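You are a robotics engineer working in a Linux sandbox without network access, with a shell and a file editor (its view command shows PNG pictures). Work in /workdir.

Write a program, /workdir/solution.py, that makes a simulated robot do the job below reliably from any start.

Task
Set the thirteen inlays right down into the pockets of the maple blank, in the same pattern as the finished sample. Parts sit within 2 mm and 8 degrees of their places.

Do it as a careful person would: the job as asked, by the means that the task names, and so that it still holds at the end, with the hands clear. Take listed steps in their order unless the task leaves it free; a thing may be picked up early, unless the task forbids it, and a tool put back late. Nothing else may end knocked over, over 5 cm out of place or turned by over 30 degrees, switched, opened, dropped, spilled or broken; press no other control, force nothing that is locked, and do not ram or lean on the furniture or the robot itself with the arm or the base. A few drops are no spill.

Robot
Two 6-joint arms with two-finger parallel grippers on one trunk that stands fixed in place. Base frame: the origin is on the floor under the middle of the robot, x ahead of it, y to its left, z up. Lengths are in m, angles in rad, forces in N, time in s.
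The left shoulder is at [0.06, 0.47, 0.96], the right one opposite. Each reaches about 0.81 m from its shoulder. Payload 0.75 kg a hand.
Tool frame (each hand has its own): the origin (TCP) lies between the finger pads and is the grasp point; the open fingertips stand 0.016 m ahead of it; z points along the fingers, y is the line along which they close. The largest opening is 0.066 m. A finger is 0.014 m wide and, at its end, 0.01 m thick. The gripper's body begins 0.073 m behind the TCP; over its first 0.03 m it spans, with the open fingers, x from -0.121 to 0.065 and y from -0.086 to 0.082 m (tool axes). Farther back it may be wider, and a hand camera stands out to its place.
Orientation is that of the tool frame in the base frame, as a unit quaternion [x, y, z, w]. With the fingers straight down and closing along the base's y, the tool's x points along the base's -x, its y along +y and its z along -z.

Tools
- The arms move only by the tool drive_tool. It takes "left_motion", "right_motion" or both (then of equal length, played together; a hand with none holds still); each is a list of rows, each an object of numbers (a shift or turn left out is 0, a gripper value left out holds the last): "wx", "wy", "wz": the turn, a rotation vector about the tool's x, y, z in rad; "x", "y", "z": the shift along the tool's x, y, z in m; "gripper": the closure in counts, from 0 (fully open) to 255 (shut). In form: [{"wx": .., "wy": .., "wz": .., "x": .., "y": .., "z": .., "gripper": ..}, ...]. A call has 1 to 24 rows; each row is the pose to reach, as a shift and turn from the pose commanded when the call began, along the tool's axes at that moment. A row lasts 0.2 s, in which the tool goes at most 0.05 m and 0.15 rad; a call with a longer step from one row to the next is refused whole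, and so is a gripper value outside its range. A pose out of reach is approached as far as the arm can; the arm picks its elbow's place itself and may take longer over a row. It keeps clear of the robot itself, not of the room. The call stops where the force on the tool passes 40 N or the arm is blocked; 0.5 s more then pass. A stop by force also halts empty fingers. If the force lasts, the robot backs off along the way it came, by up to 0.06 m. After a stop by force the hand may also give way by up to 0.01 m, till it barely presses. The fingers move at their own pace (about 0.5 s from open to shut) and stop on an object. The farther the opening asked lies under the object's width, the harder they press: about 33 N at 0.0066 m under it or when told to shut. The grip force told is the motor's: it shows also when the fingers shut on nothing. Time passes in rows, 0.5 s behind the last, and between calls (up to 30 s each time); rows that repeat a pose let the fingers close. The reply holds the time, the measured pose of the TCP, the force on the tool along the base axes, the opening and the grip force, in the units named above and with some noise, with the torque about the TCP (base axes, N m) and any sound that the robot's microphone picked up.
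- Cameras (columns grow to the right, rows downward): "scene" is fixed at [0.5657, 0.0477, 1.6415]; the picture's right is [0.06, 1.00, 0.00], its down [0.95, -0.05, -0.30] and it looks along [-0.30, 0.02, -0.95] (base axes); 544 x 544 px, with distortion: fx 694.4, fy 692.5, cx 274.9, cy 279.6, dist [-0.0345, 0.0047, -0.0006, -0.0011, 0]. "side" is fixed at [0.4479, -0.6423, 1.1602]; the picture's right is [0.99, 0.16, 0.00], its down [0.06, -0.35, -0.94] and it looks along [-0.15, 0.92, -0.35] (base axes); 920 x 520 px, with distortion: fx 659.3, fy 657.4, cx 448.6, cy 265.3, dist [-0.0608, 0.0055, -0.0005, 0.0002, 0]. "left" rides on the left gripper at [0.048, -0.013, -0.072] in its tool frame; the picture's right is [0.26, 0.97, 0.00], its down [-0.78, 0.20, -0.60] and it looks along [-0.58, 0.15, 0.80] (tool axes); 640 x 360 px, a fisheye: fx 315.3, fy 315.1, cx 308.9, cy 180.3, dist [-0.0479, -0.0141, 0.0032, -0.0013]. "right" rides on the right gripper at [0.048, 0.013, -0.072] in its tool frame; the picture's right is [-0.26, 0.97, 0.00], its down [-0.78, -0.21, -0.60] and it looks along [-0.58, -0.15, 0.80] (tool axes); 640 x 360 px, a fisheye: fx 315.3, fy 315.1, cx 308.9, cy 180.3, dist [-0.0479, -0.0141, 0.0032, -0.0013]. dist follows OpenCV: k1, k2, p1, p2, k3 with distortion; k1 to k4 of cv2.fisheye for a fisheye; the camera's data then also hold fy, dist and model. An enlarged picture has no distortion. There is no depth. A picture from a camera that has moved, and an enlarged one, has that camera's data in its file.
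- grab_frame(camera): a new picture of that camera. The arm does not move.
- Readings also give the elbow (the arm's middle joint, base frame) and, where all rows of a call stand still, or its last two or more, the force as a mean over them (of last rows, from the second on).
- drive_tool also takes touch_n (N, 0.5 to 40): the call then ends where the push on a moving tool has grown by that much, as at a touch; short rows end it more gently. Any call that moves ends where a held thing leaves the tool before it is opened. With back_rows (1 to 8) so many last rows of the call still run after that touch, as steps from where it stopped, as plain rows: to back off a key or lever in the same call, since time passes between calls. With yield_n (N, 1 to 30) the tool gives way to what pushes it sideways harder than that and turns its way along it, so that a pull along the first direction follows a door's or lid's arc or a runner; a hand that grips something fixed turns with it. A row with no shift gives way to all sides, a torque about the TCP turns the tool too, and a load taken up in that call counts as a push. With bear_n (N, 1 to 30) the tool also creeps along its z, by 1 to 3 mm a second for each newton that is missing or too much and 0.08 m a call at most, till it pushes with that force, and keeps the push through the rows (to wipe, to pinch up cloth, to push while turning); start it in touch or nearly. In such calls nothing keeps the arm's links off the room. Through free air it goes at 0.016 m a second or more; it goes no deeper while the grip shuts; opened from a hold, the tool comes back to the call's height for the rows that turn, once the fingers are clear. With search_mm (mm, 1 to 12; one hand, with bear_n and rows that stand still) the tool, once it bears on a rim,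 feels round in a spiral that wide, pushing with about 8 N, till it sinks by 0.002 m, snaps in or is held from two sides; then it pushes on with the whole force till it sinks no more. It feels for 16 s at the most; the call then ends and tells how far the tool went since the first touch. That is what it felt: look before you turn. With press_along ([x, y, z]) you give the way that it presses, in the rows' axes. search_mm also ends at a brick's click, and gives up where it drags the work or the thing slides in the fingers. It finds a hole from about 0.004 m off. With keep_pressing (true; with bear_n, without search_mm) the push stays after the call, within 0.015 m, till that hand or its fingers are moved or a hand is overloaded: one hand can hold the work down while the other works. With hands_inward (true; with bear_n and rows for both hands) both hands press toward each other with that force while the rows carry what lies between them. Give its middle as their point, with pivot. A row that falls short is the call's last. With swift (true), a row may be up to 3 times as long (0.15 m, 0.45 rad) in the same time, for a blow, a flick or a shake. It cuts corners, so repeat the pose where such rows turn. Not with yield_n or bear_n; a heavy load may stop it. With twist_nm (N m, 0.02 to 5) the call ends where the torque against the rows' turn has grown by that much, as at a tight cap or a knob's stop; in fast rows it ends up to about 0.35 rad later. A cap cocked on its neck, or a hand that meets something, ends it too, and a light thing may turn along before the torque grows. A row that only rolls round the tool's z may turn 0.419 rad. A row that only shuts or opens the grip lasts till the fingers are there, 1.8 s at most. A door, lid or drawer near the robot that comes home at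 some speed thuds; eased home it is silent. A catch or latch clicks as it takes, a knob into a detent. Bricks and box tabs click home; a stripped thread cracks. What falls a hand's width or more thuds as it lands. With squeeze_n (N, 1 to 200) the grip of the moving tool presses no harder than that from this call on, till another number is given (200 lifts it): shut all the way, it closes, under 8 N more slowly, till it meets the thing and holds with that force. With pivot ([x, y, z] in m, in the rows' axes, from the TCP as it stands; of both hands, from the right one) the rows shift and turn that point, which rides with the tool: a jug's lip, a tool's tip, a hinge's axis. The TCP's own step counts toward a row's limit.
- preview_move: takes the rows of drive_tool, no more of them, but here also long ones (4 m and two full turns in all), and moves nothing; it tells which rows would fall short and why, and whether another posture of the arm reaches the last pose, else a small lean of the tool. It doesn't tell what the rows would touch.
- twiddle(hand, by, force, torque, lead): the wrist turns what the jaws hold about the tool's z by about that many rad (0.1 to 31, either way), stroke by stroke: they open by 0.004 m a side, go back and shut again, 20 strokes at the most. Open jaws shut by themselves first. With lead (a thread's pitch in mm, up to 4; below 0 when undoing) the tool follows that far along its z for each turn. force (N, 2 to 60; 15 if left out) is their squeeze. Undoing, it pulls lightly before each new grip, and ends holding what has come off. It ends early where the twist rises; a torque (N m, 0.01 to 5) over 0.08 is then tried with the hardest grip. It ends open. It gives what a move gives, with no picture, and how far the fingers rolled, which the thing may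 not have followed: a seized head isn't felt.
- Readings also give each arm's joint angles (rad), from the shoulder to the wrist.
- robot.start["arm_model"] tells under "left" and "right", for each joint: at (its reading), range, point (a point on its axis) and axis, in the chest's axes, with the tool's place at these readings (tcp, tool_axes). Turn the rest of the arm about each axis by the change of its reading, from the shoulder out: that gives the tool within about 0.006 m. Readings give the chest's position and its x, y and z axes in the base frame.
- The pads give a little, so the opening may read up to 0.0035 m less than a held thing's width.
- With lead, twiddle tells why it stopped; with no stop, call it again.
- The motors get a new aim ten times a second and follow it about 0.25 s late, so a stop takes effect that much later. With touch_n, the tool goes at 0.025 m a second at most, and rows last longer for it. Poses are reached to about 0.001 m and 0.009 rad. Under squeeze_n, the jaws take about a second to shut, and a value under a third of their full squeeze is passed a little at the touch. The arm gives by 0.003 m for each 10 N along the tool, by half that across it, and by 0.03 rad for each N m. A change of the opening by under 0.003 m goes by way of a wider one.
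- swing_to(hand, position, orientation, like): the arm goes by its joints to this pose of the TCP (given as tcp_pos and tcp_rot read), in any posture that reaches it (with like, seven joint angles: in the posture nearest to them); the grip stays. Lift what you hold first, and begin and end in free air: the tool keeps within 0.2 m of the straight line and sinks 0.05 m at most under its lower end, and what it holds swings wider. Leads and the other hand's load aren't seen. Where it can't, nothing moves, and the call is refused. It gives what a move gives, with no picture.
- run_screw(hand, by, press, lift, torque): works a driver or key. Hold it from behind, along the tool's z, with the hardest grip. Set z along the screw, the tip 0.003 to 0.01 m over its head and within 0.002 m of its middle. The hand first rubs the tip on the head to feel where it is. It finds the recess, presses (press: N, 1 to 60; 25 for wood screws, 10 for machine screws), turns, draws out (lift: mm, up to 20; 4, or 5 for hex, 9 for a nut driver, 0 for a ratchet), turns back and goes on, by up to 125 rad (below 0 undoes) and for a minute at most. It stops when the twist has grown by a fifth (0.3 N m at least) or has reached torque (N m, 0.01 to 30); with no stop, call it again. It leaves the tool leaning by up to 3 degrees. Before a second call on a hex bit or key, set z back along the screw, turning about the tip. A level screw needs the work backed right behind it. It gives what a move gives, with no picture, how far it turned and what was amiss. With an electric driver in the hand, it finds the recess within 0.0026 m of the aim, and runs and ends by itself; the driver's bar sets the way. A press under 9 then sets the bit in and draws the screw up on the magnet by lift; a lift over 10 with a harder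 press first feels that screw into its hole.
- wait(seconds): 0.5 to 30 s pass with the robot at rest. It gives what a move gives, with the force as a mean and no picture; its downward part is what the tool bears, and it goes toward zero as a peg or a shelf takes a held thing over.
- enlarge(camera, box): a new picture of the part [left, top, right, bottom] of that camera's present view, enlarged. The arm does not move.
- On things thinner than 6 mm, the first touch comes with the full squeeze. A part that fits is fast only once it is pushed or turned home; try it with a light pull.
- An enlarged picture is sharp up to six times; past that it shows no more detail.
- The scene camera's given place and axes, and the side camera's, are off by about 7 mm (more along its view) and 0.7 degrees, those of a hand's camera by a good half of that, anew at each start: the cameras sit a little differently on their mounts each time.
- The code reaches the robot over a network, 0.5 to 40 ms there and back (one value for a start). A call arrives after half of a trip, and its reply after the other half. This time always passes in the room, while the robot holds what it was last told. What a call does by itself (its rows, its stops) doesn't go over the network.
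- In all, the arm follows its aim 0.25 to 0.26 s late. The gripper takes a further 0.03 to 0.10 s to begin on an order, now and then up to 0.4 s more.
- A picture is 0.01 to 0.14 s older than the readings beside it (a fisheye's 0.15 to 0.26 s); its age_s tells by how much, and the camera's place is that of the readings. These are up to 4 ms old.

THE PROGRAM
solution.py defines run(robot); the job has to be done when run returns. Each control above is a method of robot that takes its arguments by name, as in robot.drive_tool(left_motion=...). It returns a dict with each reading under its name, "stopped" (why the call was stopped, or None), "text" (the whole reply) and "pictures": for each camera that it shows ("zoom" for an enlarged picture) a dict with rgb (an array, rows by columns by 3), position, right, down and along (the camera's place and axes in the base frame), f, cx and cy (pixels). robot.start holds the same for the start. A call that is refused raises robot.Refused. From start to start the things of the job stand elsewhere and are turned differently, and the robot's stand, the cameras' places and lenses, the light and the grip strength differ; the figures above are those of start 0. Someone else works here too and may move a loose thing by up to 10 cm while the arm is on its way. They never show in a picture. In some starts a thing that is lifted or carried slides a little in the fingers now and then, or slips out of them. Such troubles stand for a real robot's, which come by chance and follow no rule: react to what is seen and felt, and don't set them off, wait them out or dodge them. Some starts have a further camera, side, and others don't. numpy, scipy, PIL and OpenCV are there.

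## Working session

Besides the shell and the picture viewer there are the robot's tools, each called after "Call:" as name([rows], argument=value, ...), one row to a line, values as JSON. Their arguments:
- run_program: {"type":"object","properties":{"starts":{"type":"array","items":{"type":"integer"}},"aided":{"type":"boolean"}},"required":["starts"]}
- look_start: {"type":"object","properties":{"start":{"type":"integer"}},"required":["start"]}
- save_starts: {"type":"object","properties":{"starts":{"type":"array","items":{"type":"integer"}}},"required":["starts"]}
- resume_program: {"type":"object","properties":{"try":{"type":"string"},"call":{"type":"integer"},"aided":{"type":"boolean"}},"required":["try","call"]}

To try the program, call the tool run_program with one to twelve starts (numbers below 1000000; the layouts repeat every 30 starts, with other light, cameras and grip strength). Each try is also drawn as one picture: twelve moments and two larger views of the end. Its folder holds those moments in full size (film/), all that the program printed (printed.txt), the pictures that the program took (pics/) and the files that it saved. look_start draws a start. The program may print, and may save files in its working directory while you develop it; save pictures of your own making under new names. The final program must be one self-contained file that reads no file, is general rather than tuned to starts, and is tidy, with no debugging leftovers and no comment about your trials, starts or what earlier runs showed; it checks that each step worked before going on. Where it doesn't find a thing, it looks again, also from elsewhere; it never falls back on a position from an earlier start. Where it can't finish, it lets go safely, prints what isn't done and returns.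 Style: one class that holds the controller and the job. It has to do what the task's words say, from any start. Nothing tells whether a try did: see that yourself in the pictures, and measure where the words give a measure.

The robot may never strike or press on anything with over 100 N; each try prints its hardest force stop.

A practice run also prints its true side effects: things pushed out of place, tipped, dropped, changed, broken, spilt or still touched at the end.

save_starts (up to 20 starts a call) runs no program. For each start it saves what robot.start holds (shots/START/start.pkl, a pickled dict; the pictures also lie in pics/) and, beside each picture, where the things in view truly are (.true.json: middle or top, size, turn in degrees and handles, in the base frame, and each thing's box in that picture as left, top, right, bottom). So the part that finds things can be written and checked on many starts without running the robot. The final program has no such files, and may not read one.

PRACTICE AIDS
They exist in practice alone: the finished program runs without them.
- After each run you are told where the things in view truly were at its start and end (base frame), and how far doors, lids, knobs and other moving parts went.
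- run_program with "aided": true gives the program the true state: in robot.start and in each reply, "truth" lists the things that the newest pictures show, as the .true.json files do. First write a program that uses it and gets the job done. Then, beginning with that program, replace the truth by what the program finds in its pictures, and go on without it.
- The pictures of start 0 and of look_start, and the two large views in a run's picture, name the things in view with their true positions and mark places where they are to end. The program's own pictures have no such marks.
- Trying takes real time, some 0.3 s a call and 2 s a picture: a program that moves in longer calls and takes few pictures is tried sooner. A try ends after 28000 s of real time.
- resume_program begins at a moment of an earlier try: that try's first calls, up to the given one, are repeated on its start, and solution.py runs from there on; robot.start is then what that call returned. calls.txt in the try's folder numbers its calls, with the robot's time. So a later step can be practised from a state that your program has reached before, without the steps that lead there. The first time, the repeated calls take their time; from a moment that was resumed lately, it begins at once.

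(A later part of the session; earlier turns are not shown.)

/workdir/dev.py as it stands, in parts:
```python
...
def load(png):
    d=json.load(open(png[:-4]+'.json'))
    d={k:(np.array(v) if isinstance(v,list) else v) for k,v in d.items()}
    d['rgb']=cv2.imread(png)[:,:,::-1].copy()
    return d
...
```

View /tmp/m.png

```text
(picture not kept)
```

```bash
cd /workdir && cat src/c_vision.py
```

```text
# ---------------------------------------------------------------- pictures

def developed(rgb, f, centre, at):
    """A pinhole picture with its colours in Lab and their gradients.

    Its tones are red and blue over green, as logarithms; its light is the brightness as a share of white.
    """
    lab = cv2.GaussianBlur(cv2.cvtColor(rgb.astype(np.float32) / 255, cv2.COLOR_RGB2Lab), (0, 0), 0.8)
    soft = cv2.GaussianBlur(rgb.astype(np.float32), (0, 0), 1.0) + 10
    light = np.maximum.reduce(cv2.split(soft))
    return Record(rgb=rgb, lab=lab, f=f, centre=centre, at=at, bodies=[], free=rgb.any(-1), cast=np.zeros(2),
                  tones=np.log(soft[..., ::2] / soft[..., 1:2]), light=light / np.percentile(light[::8, ::8], 97),
                  slope_x=cv2.Sobel(lab, -1, 1, 0, scale=0.125), slope_y=cv2.Sobel(lab, -1, 0, 1, scale=0.125))


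def camera_pose(shot):
    return pose(Rotation.from_matrix(np.c_[shot['right'], shot['down'], shot['along']]).as_matrix(), shot['position'])


def as_picture(shot):
    return developed(shot['rgb'], shot['f'], np.array([shot['cx'], shot['cy']]) - 0.5, camera_pose(shot))


def stitched(shots):
    """One picture from several enlargements of the same view."""
    f = min(shot['f'] for shot in shots)
    corners = np.array([(np.array([(0, 0), shot['rgb'].shape[1::-1]]) - [shot['cx'], shot['cy']]) * f / shot['f']
                        for shot in shots])
    origin = corners[:, 0].min(0)
    size = np.ceil(corners[:, 1].max(0) - origin).astype(int)
    rgb = np.zeros((size[1], size[0], 3), np.uint8)
    for shot, corner in zip(shots, corners[:, 0]):
        scale = f / shot['f']
        warp = np.c_[np.eye(2) * scale, corner - origin + (scale - 1) / 2]
        cv2.warpAffine(shot['rgb'], warp, size.tolist(), rgb, borderMode=cv2.BORDER_TRANSPARENT)
    return developed(rgb, f, -origin - 0.5, camera_pose(shots[0]))


def coarser(picture, f):
    scale = min(1.0, f / picture.f)
    rgb = cv2.resize(picture.rgb, None, fx=scale, fy=scale, interpolation=cv2.INTER_AREA)
    return developed(rgb, picture.f * scale, (picture.centre + 0.5) * scale - 0.5, picture.at)


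def project(picture, seen):
    """Pixels of points that are given in the camera's frame."""
    return picture.f * seen[..., :2] / np.maximum(seen[..., 2:], 1e-4) + picture.centre


def pixels(picture, points):
    return project(picture, carry(inverse(picture.at), points))


def on_plane(picture, pixel, height):
    ray = np.concatenate([(pixel - picture.centre) / picture.f, np.ones_like(pixel[..., :1])], -1)
    ray = ray @ picture.at[:3, :3].T
    return picture.at[:3, 3] + ray * (height - picture.at[2, 3]) / ray[..., 2:]


def inside(picture, pixel, border=3):
    return ((pixel > border) & (pixel < np.array(picture.rgb.shape[1::-1]) - 1 - border)).all(-1)


def sample(image, pixel):
    grid = np.clip(pixel, -1e4, 1e4).astype(np.float32).reshape(len(pixel), -1, 2)
    values = cv2.remap(image, grid, None, cv2.INTER_LINEAR, borderMode=cv2.BORDER_REPLICATE)
    return values.reshape(pixel.shape[:-1] + image.shape[2:])


def pixel_steps(picture, seen, directions):
    return picture.f * (directions[:, :2] - seen[:, :2] * directions[:, 2:] / seen[:, 2:]) / seen[:, 2:]


def edge_normals(picture, edges):
    """Unit normals in the picture, pointing outward, of edges given in the camera's frame."""
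    along = unit(pixel_steps(picture, edges.points, edges.tangents))
    normals = np.c_[along[:, 1], -along[:, 0]]
    outward = (normals * pixel_steps(picture, edges.points, edges.outward)).sum(1)
    return normals * np.where(outward < 0, -1, 1)[:, None]


def edge_strength(picture, pixel, normals, brighter):
    """How clearly, from 0 to 1, and how steeply the colour changes along the normals at these pixels."""
    dx, dy = sample(picture.slope_x, pixel), sample(picture.slope_y, pixel)
    nx, ny = normals[:, None, :1], normals[:, None, 1:]
    across, along = dx * nx + dy * ny, dx * ny - dy * nx
    steep = np.linalg.norm(across, axis=-1) * (across[..., 0] * brighter[:, None] >= 0)
    net = np.maximum(steep - np.linalg.norm(along, axis=-1), 0) ** 2
    return net / (net + 1.0), steep


def fit_pose(picture, guess, edges_for, prior, reaches, centre=None):
    """Fits a model's edges to a picture, starting from its guessed pose in the camera's frame.

    edges_for(pose) gives the visible edges in the model's frame. prior is the information on the pose round
    centre (or the guess), in the model's frame. Each of reaches is one round's search width. The result holds the
    pose, the information that the picture gave, and the share of the edge points that lie on an edge.
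    """
    centre = guess if centre is None else centre
    fit = Record(at=guess, information=np.zeros((6, 6)), support=0.0, count=0, evidence=0.0)
    for reach in reaches:
        edges = edges_for(fit.at)
        edges = some(edges, inside(picture, project(picture, carry(fit.at, edges.points))))
        if len(edges.points) < 8:
            return Record(at=guess, information=np.zeros((6, 6)), support=0.0, count=0, evidence=0.0)
        seen = placed(edges, fit.at)
        start, normals = project(picture, seen.points), edge_normals(picture, seen)
        scale = picture.f / seen.points[:, 2]
        width = int(np.clip(reach * np.median(scale), 4, 70))
        offsets = np.arange(-width - 1, width + 2.0)
        places = start[:, None] + offsets[:, None] * normals[:, None]
        clear, steep = edge_strength(picture, places, normals, edges.brighter)
        before, here, after = steep[:, :-2], steep[:, 1:-1], steep[:, 2:]
        peaks = clear[:, 1:-1] * ((here > before) & (here >= after))
        best = np.argsort(-peaks * here, axis=1)[:, :5]
        found = offsets[1:-1] + np.clip(0.5 * (after - before) / np.maximum(2 * here - before - after, 1e-6), -1, 1)
        found, peaks = np.take_along_axis(found, best, 1), np.take_along_axis(peaks, best, 1)
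        noise = np.hypot(0.6, edges.blur * scale)
        lengths = np.linalg.norm(np.cross(seen.tangents, unit(seen.points)), axis=1)
        for slack in width * np.array([0.5, 0.35, 0.25, 0.17, 0.12, 0.08, 0.05]):
            points = carry(fit.at, edges.points)
            misses = found - ((project(picture, points) - start) * normals).sum(1)[:, None]
            sd = np.hypot(noise, slack)
            shares = peaks * np.exp(-0.5 * (misses / (1.5 * sd[:, None])) ** 2)
            total = shares.sum(1)
            miss = (shares * misses).sum(1) / (total + 1e-12)
            weight = lengths * total / (total + 0.25) / sd ** 2 / 4
            pull = np.c_[normals, -(normals * points[:, :2]).sum(1) / points[:, 2]] * picture.f / points[:, 2:]
            pull = pull @ fit.at[:3, :3]
            rows = np.c_[pull, np.cross(edges.points, pull)]
            fit.information = rows.T @ (rows * weight[:, None])
            away = twist(inverse(centre) @ fit.at)
            fit.at = fit.at @ untwist(np.linalg.solve(fit.information + prior, rows.T @ (weight * miss) - prior @ away))
        fit.edges, fit.hits = edges, (peaks * np.exp(-0.5 * (misses / (2 * noise[:, None])) ** 2)).max(1)
        fit.count = lengths[edges.rim].sum()
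        fit.support = (fit.hits * lengths)[edges.rim].sum() / max(fit.count, 1)
        fit.evidence = ((fit.hits - np.where(edges.rim, 0.45, 0.3)) * lengths).sum()
    return fit


def slide(picture, guesses, edges_for, reach, grain=0.4 * MM):
    """The best of the guessed poses, in the camera's frame, each moved by up to reach across the view."""
    depth = max(guesses[0][2, 3], 0.05)
    coarse = coarser(picture, depth / grain)
    steps = np.arange(-np.ceil(reach * coarse.f / depth), reach * coarse.f / depth + 1)
    offsets = np.stack(np.meshgrid(steps, steps), -1).reshape(-1, 2)
    best_score, best = 0.0, guesses[0]
    for guess in guesses:
        edges = placed(edges_for(guess), guess)
        edges = some(edges, inside(coarse, project(coarse, edges.points), 0))
        edges = some(edges, slice(None, None, 1 + len(edges.points) // 120))
        if len(edges.points) < 8:
            continue
        clear, _ = edge_strength(coarse, project(coarse, edges.points)[:, None] + offsets,
                                 edge_normals(coarse, edges), edges.brighter)
        scores = clear.mean(0) * (1 - 0.1 * (offsets ** 2).sum(1) / steps[0] ** 2)
        if scores.max() > best_score:
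            best_score, best = scores.max(), shift(offsets[scores.argmax()] * depth / coarse.f, 0) @ guess
    return best


def plan_view(picture, image, frame, half, step):
    """The image as it would look straight down on the plane z = 0 of frame; rows run along x, columns along y."""
    x, y = (np.arange(-h, h + step / 2, step) for h in half)
    seen = inverse(picture.at) @ frame
    lens = np.array([[picture.f, 0, picture.centre[0]], [0, picture.f, picture.centre[1]], [0, 0, 1]])
    warp = lens @ seen[:3, [0, 1, 3]] @ np.array([[0, step, x[0]], [step, 0, y[0]], [0, 0, 1]])
    return cv2.warpPerspective(image, warp, (len(y), len(x)), flags=cv2.INTER_LINEAR | cv2.WARP_INVERSE_MAP)


def blank_template(step):
    """Bright wood with dark pockets, as weights that sum to nothing."""
    fine = 0.25 * MM
    half = np.ceil(BLANK_TOP.max(0) / step) * step - 2 * step
    size = np.round((2 * half + step) / step).astype(int)
    image = np.ones(size * int(round(step / fine)), np.float32)
    for shape, at in POCKETS:
        outline = OUTLINES[shape] @ at[:2, :2].T + at[:2, 3]
        cv2.fillPoly(image, [np.round((outline + half + step / 2) / fine)[:, ::-1].astype(np.int32)], 0)
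    image = cv2.resize(image, size[::-1].tolist(), interpolation=cv2.INTER_AREA)
    return image - image.mean()


def contrast(picture, size):
    """How much brighter each pixel is than its surroundings, clipped."""
    light = picture.lab[..., 0]
    out = np.clip((cv2.GaussianBlur(light, (0, 0), size / 8) - cv2.GaussianBlur(light, (0, 0), size)) / 12, -1, 1)
    return out * picture.free


def match_row(picture, image, frame, search, turns, step=2 * MM, template=blank_template(2 * MM)):
    """The best match for the row of pockets in the plane of frame, within search of it and for these turns."""
    half = (np.array(template.shape) - 1) / 2 * step + np.round(np.array(search) / step) * step
    image, matches = image.astype(np.float32), []
    for turned in (frame @ about('z', angle) for angle in turns):
        scores = cv2.matchTemplate(plan_view(picture, image, turned, half, step), template, cv2.TM_CCORR)
        best = np.array(np.unravel_index(scores.argmax(), scores.shape)) - (np.array(scores.shape) - 1) / 2
        matches.append((scores.max() / np.abs(template).sum(), turned @ shift(best * step, 0)))
    return max(matches, key=lambda match: match[0])


def block(picture, bodies):
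    """Notes bodies, pairs of a solid and its pose, that stand in the way of the view."""
    mask = picture.free.astype(np.uint8)
    for solid, at in bodies:
        hull = cv2.convexHull(np.clip(pixels(picture, carry(at, solid.corners)), -1e4, 1e4).astype(np.int32))
        cv2.fillConvexPoly(mask, hull, 0)
        cv2.polylines(mask, [hull], True, 0, 1 + int(picture.f * 0.015))
    picture.bodies, picture.free = picture.bodies + bodies, mask > 0


# ---------------------------------------------------------------- telling inlays in a picture

COLOURS = ('red', 'black', 'teal', 'purple')
# The middle and the half width of each hue, and the levels of brightness at which patches are sought.
HUES = {'red': (-4 * DEG, 19 * DEG), 'purple': (42 * DEG, 25 * DEG), 'teal': (180 * DEG, 30 * DEG)}
BLACK_BANDS = [(0, 0.85), (0, 0.72), (0, 0.5), (0, 0.33), (0.3, 0.85), (0.3, 0.72), (0.3, 0.55)]
COLOUR_BANDS = [(low, np.inf) for low in (0, 0.4, 0.52, 0.64, 0.76, 0.88)]
GREY, MAPLE, MAPLE_FROM_ABOVE = np.array([[0.02, -0.04], [0.075, -0.25], [0.05, -0.16]])
BARE_WOOD = np.array([(x, y, 0) for x in (-15, 15) for y in range(-150, 151, 10)]) * MM


def colour_cast(pictures, blank, maple):
    """How a camera shifts the tones, by its pictures of the blank's top face, whose true tones are given."""
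    tones = [maple]
    for picture in pictures:
        spots = pixels(picture, carry(blank, BARE_WOOD))
        shown = inside(picture, spots) & (sample(picture.free.astype(np.float32), spots) > 0.9)
        tones += list(sample(picture.tones, spots)[shown])
    return np.median(tones, 0) - maple


def paint(picture, colour, dark=0.85):
    """From 0 to 1, how much each pixel has the colour, glare or not; black is grey and darker than that share."""
    warm, cool = cv2.split(picture.tones - np.float32(picture.cast + GREY))
    if colour == 'black':
        breadth = 0.14 + 2.5 * np.clip(0.3 - picture.light, 0, 0.12)
        margin = np.minimum(breadth - np.hypot(warm - 0.02, cool + 0.02), 0.5 * np.log(dark / picture.light))
    else:
        hue, breadth = HUES[colour]
        along, across = warm * np.cos(hue) + cool * np.sin(hue), cool * np.cos(hue) - warm * np.sin(hue)
        margin = np.minimum(along - 0.08, along * np.tan(breadth) - np.abs(across))
    return np.clip(0.5 + margin / 0.05, 0, 1).astype(np.float32)


def blobs(picture, colour, grain):
    """The sharp outlines of the patches of a colour that are at least grain pixels thick and touch no border.

    They are sought at several levels of brightness, to part a thing from its shadow, its mirror image and the ground.
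    """
    coloured, light, found = (paint(picture, colour) > 0.5) & picture.free, picture.light, []
    disc, speck = (cv2.getStructuringElement(cv2.MORPH_ELLIPSE, (int(size) | 1,) * 2) for size in (grain, grain / 3))
    sharp = cv2.dilate(np.linalg.norm(np.dstack([picture.slope_x, picture.slope_y]), axis=-1), speck) > 1
    for low, high in BLACK_BANDS if colour == 'black' else COLOUR_BANDS:
        mask = (coloured & (low < light) & (light < high)).astype(np.uint8)
        mask = cv2.morphologyEx(cv2.morphologyEx(mask, cv2.MORPH_CLOSE, speck), cv2.MORPH_OPEN, disc)
        outlines, tree = cv2.findContours(mask, cv2.RETR_CCOMP, cv2.CHAIN_APPROX_NONE)
        for outline, links in zip(outlines, tree[0] if outlines else ()):
            x, y = outline[:, 0].T
            extent = (outline[:, 0] @ ring(1, 8).T).max(0)
            if (links[3] < 0 and inside(picture, outline, 0).all() and sharp[y, x].mean() > 0.6
                    and all(np.abs(extent - other).max() > grain / 3 for other, _ in found)):
                found.append((extent, outline[:, 0].astype(np.float32)))
    return [outline for _, outline in found]


def upper_corners(solid, turns):
    """Which corners belong to a face that looks upward; only those faces show their own colour."""
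    on_face = solid.corners @ solid.normals.T > solid.levels - solid.radius - 1e-6
    upward = turns[..., 2, :] @ solid.normals.T
    return (upward >= np.minimum(0.55, upward.max(-1, keepdims=True))) @ on_face.T


def attitudes(shape):
    """The turns in which an inlay may lie: on one of its faces, or leaning on something."""
    solid, is_round = SOLIDS[shape], shape == 'dot'
    faces = [-UP] + [np.r_[normal, 0] for normal in side_normals(OUTLINES[shape])[:1 if is_round else None]]
    leans = [[np.sin(tilt) * np.cos(way), np.sin(tilt) * np.sin(way), -np.cos(tilt)]
             for tilt in np.arange(15, 80, 12) * DEG
             for way in np.linspace(0, 2 * np.pi, 1 if is_round else int(24 * np.sin(tilt)), endpoint=False)]
    downs = np.array(faces + leans)
    tips = Rotation.from_rotvec(unit(np.cross(downs, -UP)) * np.arccos(-downs[:, 2:])).as_matrix()
    spins = Rotation.from_rotvec(np.arange(36)[:, None] * UP * np.pi / 18).as_matrix()
    turns = (spins @ tips[:, None]).reshape(-1, 3, 3)
    return Record(turns=turns, resting=np.repeat(np.arange(len(downs)) < len(faces), len(spins)),
                  corners=np.einsum('kij,cj->cki', turns, solid.corners), upper=upper_corners(solid, turns).T)


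ATTITUDES = {shape: attitudes(shape) for shape in OUTLINES}
AROUND = unit([way for way in itertools.product((-1, 0, 1), repeat=3) if any(way)])


def propped(shape, turns, downhill):
    """In which attitudes an inlay has tipped over an edge in this direction, and has a face on that edge."""
    if downhill is None or not downhill.any():
        return np.zeros(turns.shape[:-2], bool)
    forward, aside, upward = (way @ turns @ SOLIDS[shape].normals.T for way in (downhill, np.cross(UP, downhill), UP))
    return ((forward < -0.1) & (np.abs(aside) < 0.15) & (upward < -0.7)).any(-1)


def guesses_for(picture, outline, place, shape, downhill):
    """Poses near place in which the inlay, or its upper faces, would have about this outline in the picture."""
    seen, ways, lying = carry(inverse(picture.at), place), ring(1, 20), ATTITUDES[shape]
    directions = ways @ pixel_steps(picture, np.tile(seen, (3, 1)), picture.at[:3, :3]).T
    lengths = np.linalg.norm(directions, axis=1)
    reaches = (((outline - project(picture, seen)) @ ways.T).max(0) + 0.5) / lengths - 0.4 * MM
    directions /= lengths[:, None]
    extents, guesses = lying.corners @ directions.T, []
    tipped_over = propped(shape, lying.turns, downhill) & ~lying.resting
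    odd_toll = 0.15 * MM if downhill is None else 0.6 * MM
    for extent in (extents.max(0), np.where(lying.upper[..., None], extents, -1).max(0)):
        shifts = (reaches - extent) @ np.linalg.pinv(directions, 1e-3).T
        misses = reaches - extent - shifts @ directions.T
        costs = np.sqrt(misses.var(1) + 0.4 * misses.mean(1) ** 2)
        for group, toll in ((lying.resting, 0), (tipped_over, 0), (~lying.resting & ~tipped_over, odd_toll)):
            among, kept = np.flatnonzero(group), []
            for k in among[np.argsort(costs[among])[:60]]:
                form = (lying.corners[:, k] @ AROUND.T).max(0)
                if len(kept) < 3 and all(np.abs(form - other).max() > 2 * MM for other in kept):
                    kept.append(form)
                    guesses.append(Record(shape=shape, at=pose(lying.turns[k], place + shifts[k]),
                                          resting=lying.resting[k], cost=costs[k] + toll))
    return guesses


def in_frame(matrix, rotation):
    """The information or variance of a pose, turned from the outer axes into the axes of that pose."""
    both = np.kron(np.eye(2), rotation)
    return both.T @ matrix @ both


def fit_inlay(picture, shape, guess, prior, tint, reach=0.0, bottom=-np.inf):
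    """Fits an inlay whose pose in the base frame is known to within reach, by its edges above the height bottom."""
    solid, camera, bodies = SOLIDS[shape], picture.at, picture.bodies

    def edges_for(at):
        edges = visible_edges(solid, inverse(at)[:3, 3])
        points = carry(camera @ at, edges.points)
        return some(edges, ~hidden(points, camera[:3, 3], bodies) & (points[:, 2] > bottom))

    centre = inverse(camera) @ guess
    start = slide(picture, [centre], edges_for, reach) if reach else centre
    fit = fit_pose(picture, start, edges_for, prior, [2 * MM, 1 * MM, 0.5 * MM], centre)
    fit.pose, fit.coloured, fit.merit = camera @ fit.at, 0.0, -np.inf
    if fit.count:
        upper = carry(fit.pose, solid.corners[upper_corners(solid, fit.pose[:3, :3])])
        upper = np.vstack([upper.mean(0) + share * (upper - upper.mean(0)) for share in (0.25, 0.5, 0.75)])
        upper = upper[~hidden(upper, camera[:3, 3], bodies)]
        beside = carry(fit.pose, (fit.edges.points + 1.2 * MM * fit.edges.outward)[fit.edges.rim])
        fit.coloured = sample(tint, pixels(picture, upper)).mean() if len(upper) else 0.5
        fit.merit = fit.evidence + fit.count * 0.5 * (fit.coloured - 1 - sample(tint, pixels(picture, beside)).mean())
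    return fit


def along_view(picture, at):
    """The variance of a fitted pose along the line of sight, where only its apparent size tells."""
    ray = np.r_[unit(carry(inverse(at), picture.at[:3, 3])), 0, 0, 0]
    return np.outer(ray, ray) * (2.5 * MM) ** 2


def refit_inlay(picture, inlay, guess, variance, reach, bottom=-np.inf):
    """Fits an inlay again and weighs the fit against the guess; the variances are in the inlay's frame."""
    prior = np.linalg.inv(variance + 4 * along_view(picture, guess))
    fit = fit_inlay(picture, inlay.shape, guess, prior, paint(picture, inlay.colour), reach, bottom)
    noise = (np.linalg.inv(fit.information + spread(0.05, 0.5)) + along_view(picture, fit.pose)
             + scatter(0.15 * MM, 1 * DEG))
    gain = variance @ np.linalg.inv(variance + noise)
    fit.pose, fit.variance = guess @ untwist(gain @ twist(inverse(guess) @ fit.pose)), variance - gain @ variance
    return fit


def silhouette(picture, inlay):
    return cv2.convexHull(pixels(picture, carry(inlay.pose, SOLIDS[inlay.shape].corners)).astype(np.float32))


def overlap(one, other):
    return cv2.intersectConvexConvex(one, other)[0] / min(cv2.contourArea(one), cv2.contourArea(other))


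def oddness(shape, at, resting, downhill):
    """How unlikely it is that an inlay lies so: on end, or leaning where there is nothing to lean on."""
    leaning_cost = 0.06 if downhill is None else 0.4 * (not propped(shape, at[:3, :3], downhill))
    return 0.2 + leaning_cost * (not resting) + 0.06 * max((at[2, 3] - lowest(shape, at)) / MM - 8, 0)


def find_inlays(picture, kinds, ground):
    """The inlays of these kinds, pairs of colour and shape, that a picture shows.

    ground(pixel) tells where the middle of an inlay seen at that pixel would be, or None for places to pass over,
    and in which direction the ground steps down there: zero where it is even, None where it may lean any way.
    """
    middle = on_plane(picture, np.array(picture.rgb.shape[1::-1]) / 2, TABLE)
    scale, found = picture.f / carry(inverse(picture.at), middle)[2], []
    for colour in sorted({colour for colour, _ in kinds}):
        tint = paint(picture, colour)
        for outline in blobs(picture, colour, 3 * MM * scale):
            place, downhill = ground((outline.min(0) + outline.max(0)) / 2)
            if place is None:
                continue
            size = np.sqrt(cv2.contourArea(outline)) * carry(inverse(picture.at), place)[2] / picture.f
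            guesses = [guess for kind, shape in kinds if kind == colour and 6.5 * MM < size < 40 * MM
                       for guess in guesses_for(picture, outline, place, shape, downhill)]
            guesses.sort(key=lambda guess: guess.cost)
            for guess in guesses[:12]:
                if guess.cost < min(2 * guesses[0].cost + 0.6 * MM, 2 * MM):
                    tilt = 0.3 * DEG if guess.resting else 10 * DEG
                    prior = spread([20 * MM, 20 * MM, 3 * MM], [tilt, tilt, 10 * DEG])
                    fit = fit_inlay(picture, guess.shape, guess.at, in_frame(prior, guess.at[:3, :3]), tint)
                    fit.merit -= fit.count * oddness(guess.shape, fit.pose, guess.resting, downhill)
                    if fit.support > 0.55 and fit.coloured > 0.5 and fit.merit > -0.45 * fit.count:
                        found.append(Record(**vars(fit), colour=colour, shape=guess.shape, resting=guess.resting))
    best = []
    for inlay in sorted(found, key=lambda inlay: -inlay.merit):
        if all(overlap(silhouette(picture, inlay), silhouette(picture, other)) < 0.4 for other in best):
            best.append(inlay)
    return best
```

```bash
cd /workdir && cat t54.py; sed -n 140,260p solution.py | grep -n "def \|rim" ; python3 - <<'E'
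import cv2,pickle,numpy as np
d='runs/034_start204'
top=[];bot=[]
for n in (78,79,80,81):
    im=cv2.imdecode(pickle.load(open(f'{d}/k{n:03d}.pkl','rb'))['rgb'],1)[:,:,::-1]; im=(255*(im/255.)**.6).astype(np.uint8)
    ov=cv2.imread(f'{d}/v{n:03d}.jpg')
    h=im.shape[0]; a,b=int(h*.3),int(h*.7)
    top.append(cv2.resize(im[a:b,a:b],(450,450),interpolation=cv2.INTER_CUBIC)); bot.append(cv2.resize(ov[a:b,a:b],(450,450),interpolation=cv2.INTER_CUBIC))
cv2.imwrite('/tmp/m.png',np.vstack([np.hstack(top),np.hstack(bot)]))
E
```

```text
import glob,re,collections,numpy as np,sys
S=collections.defaultdict(list)
for f in sorted(sum((glob.glob(f'runs/{r}_start*/log.txt') for r in sys.argv[1:]),[])):
    L=open(f).read().split('\n'); n=0; w=None; press=0
    for i,l in enumerate(L):
        m=re.search(r'plan \d+ \w+ (\w+) .* w(\d+) slant \d+>(\d+).* seat',l)
        if m: key=(m.group(1),int(m.group(2)),min(int(m.group(3))//22,2)); n=0; press=0
        if 'ENTER' in l: n+=1
        if 'PRESS sway' in l: press+=1
        m=re.search(r' (HOME|OUT|PROUD|MISHAP)',l)
        if m and n:
            S[key].append((n,press,m.group(1)=='HOME',f[5:17].replace('_start',':')+'@'+l.split()[0])); n=0
for k in sorted(S):
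    a=S[k]; print(k,len(a),'tries %.2f press %.2f home %.2f'%tuple(np.mean([x[:3] for x in a],0)),*[x[3] for x in a if not x[2]][:7])
3:def clearance(solid, at, points):
8:def hidden(points, eye, bodies, margin=0.0):
22:def visible_edges(solid, eye):
26:    rim = first * second < 0
28:    keep = rim | (sharp & (first > 0.1) & (second > 0.1))
32:    outward = np.where(rim[:, None], across, middle)
34:                  outward=across[keep], brighter=np.zeros(keep.sum()), rim=rim[keep],
35:                  blur=np.where(rim, 0.05 * MM, 0.3 * MM)[keep])
38:def some(edges, keep):
42:def placed(edges, at):
47:def joined(parts):
51:def flat_edges(outline, brighter, blur, step=0.7 * MM):
58:    return Record(points=points, tangents=tangents, outward=outward, brighter=ones * brighter, rim=ones > 0,
87:BLANK_EDGES.rim[:], BASE_EDGES.rim[:] = False, False
101:def lowest(shape, poses):
111:def developed(rgb, f, centre, at):
```

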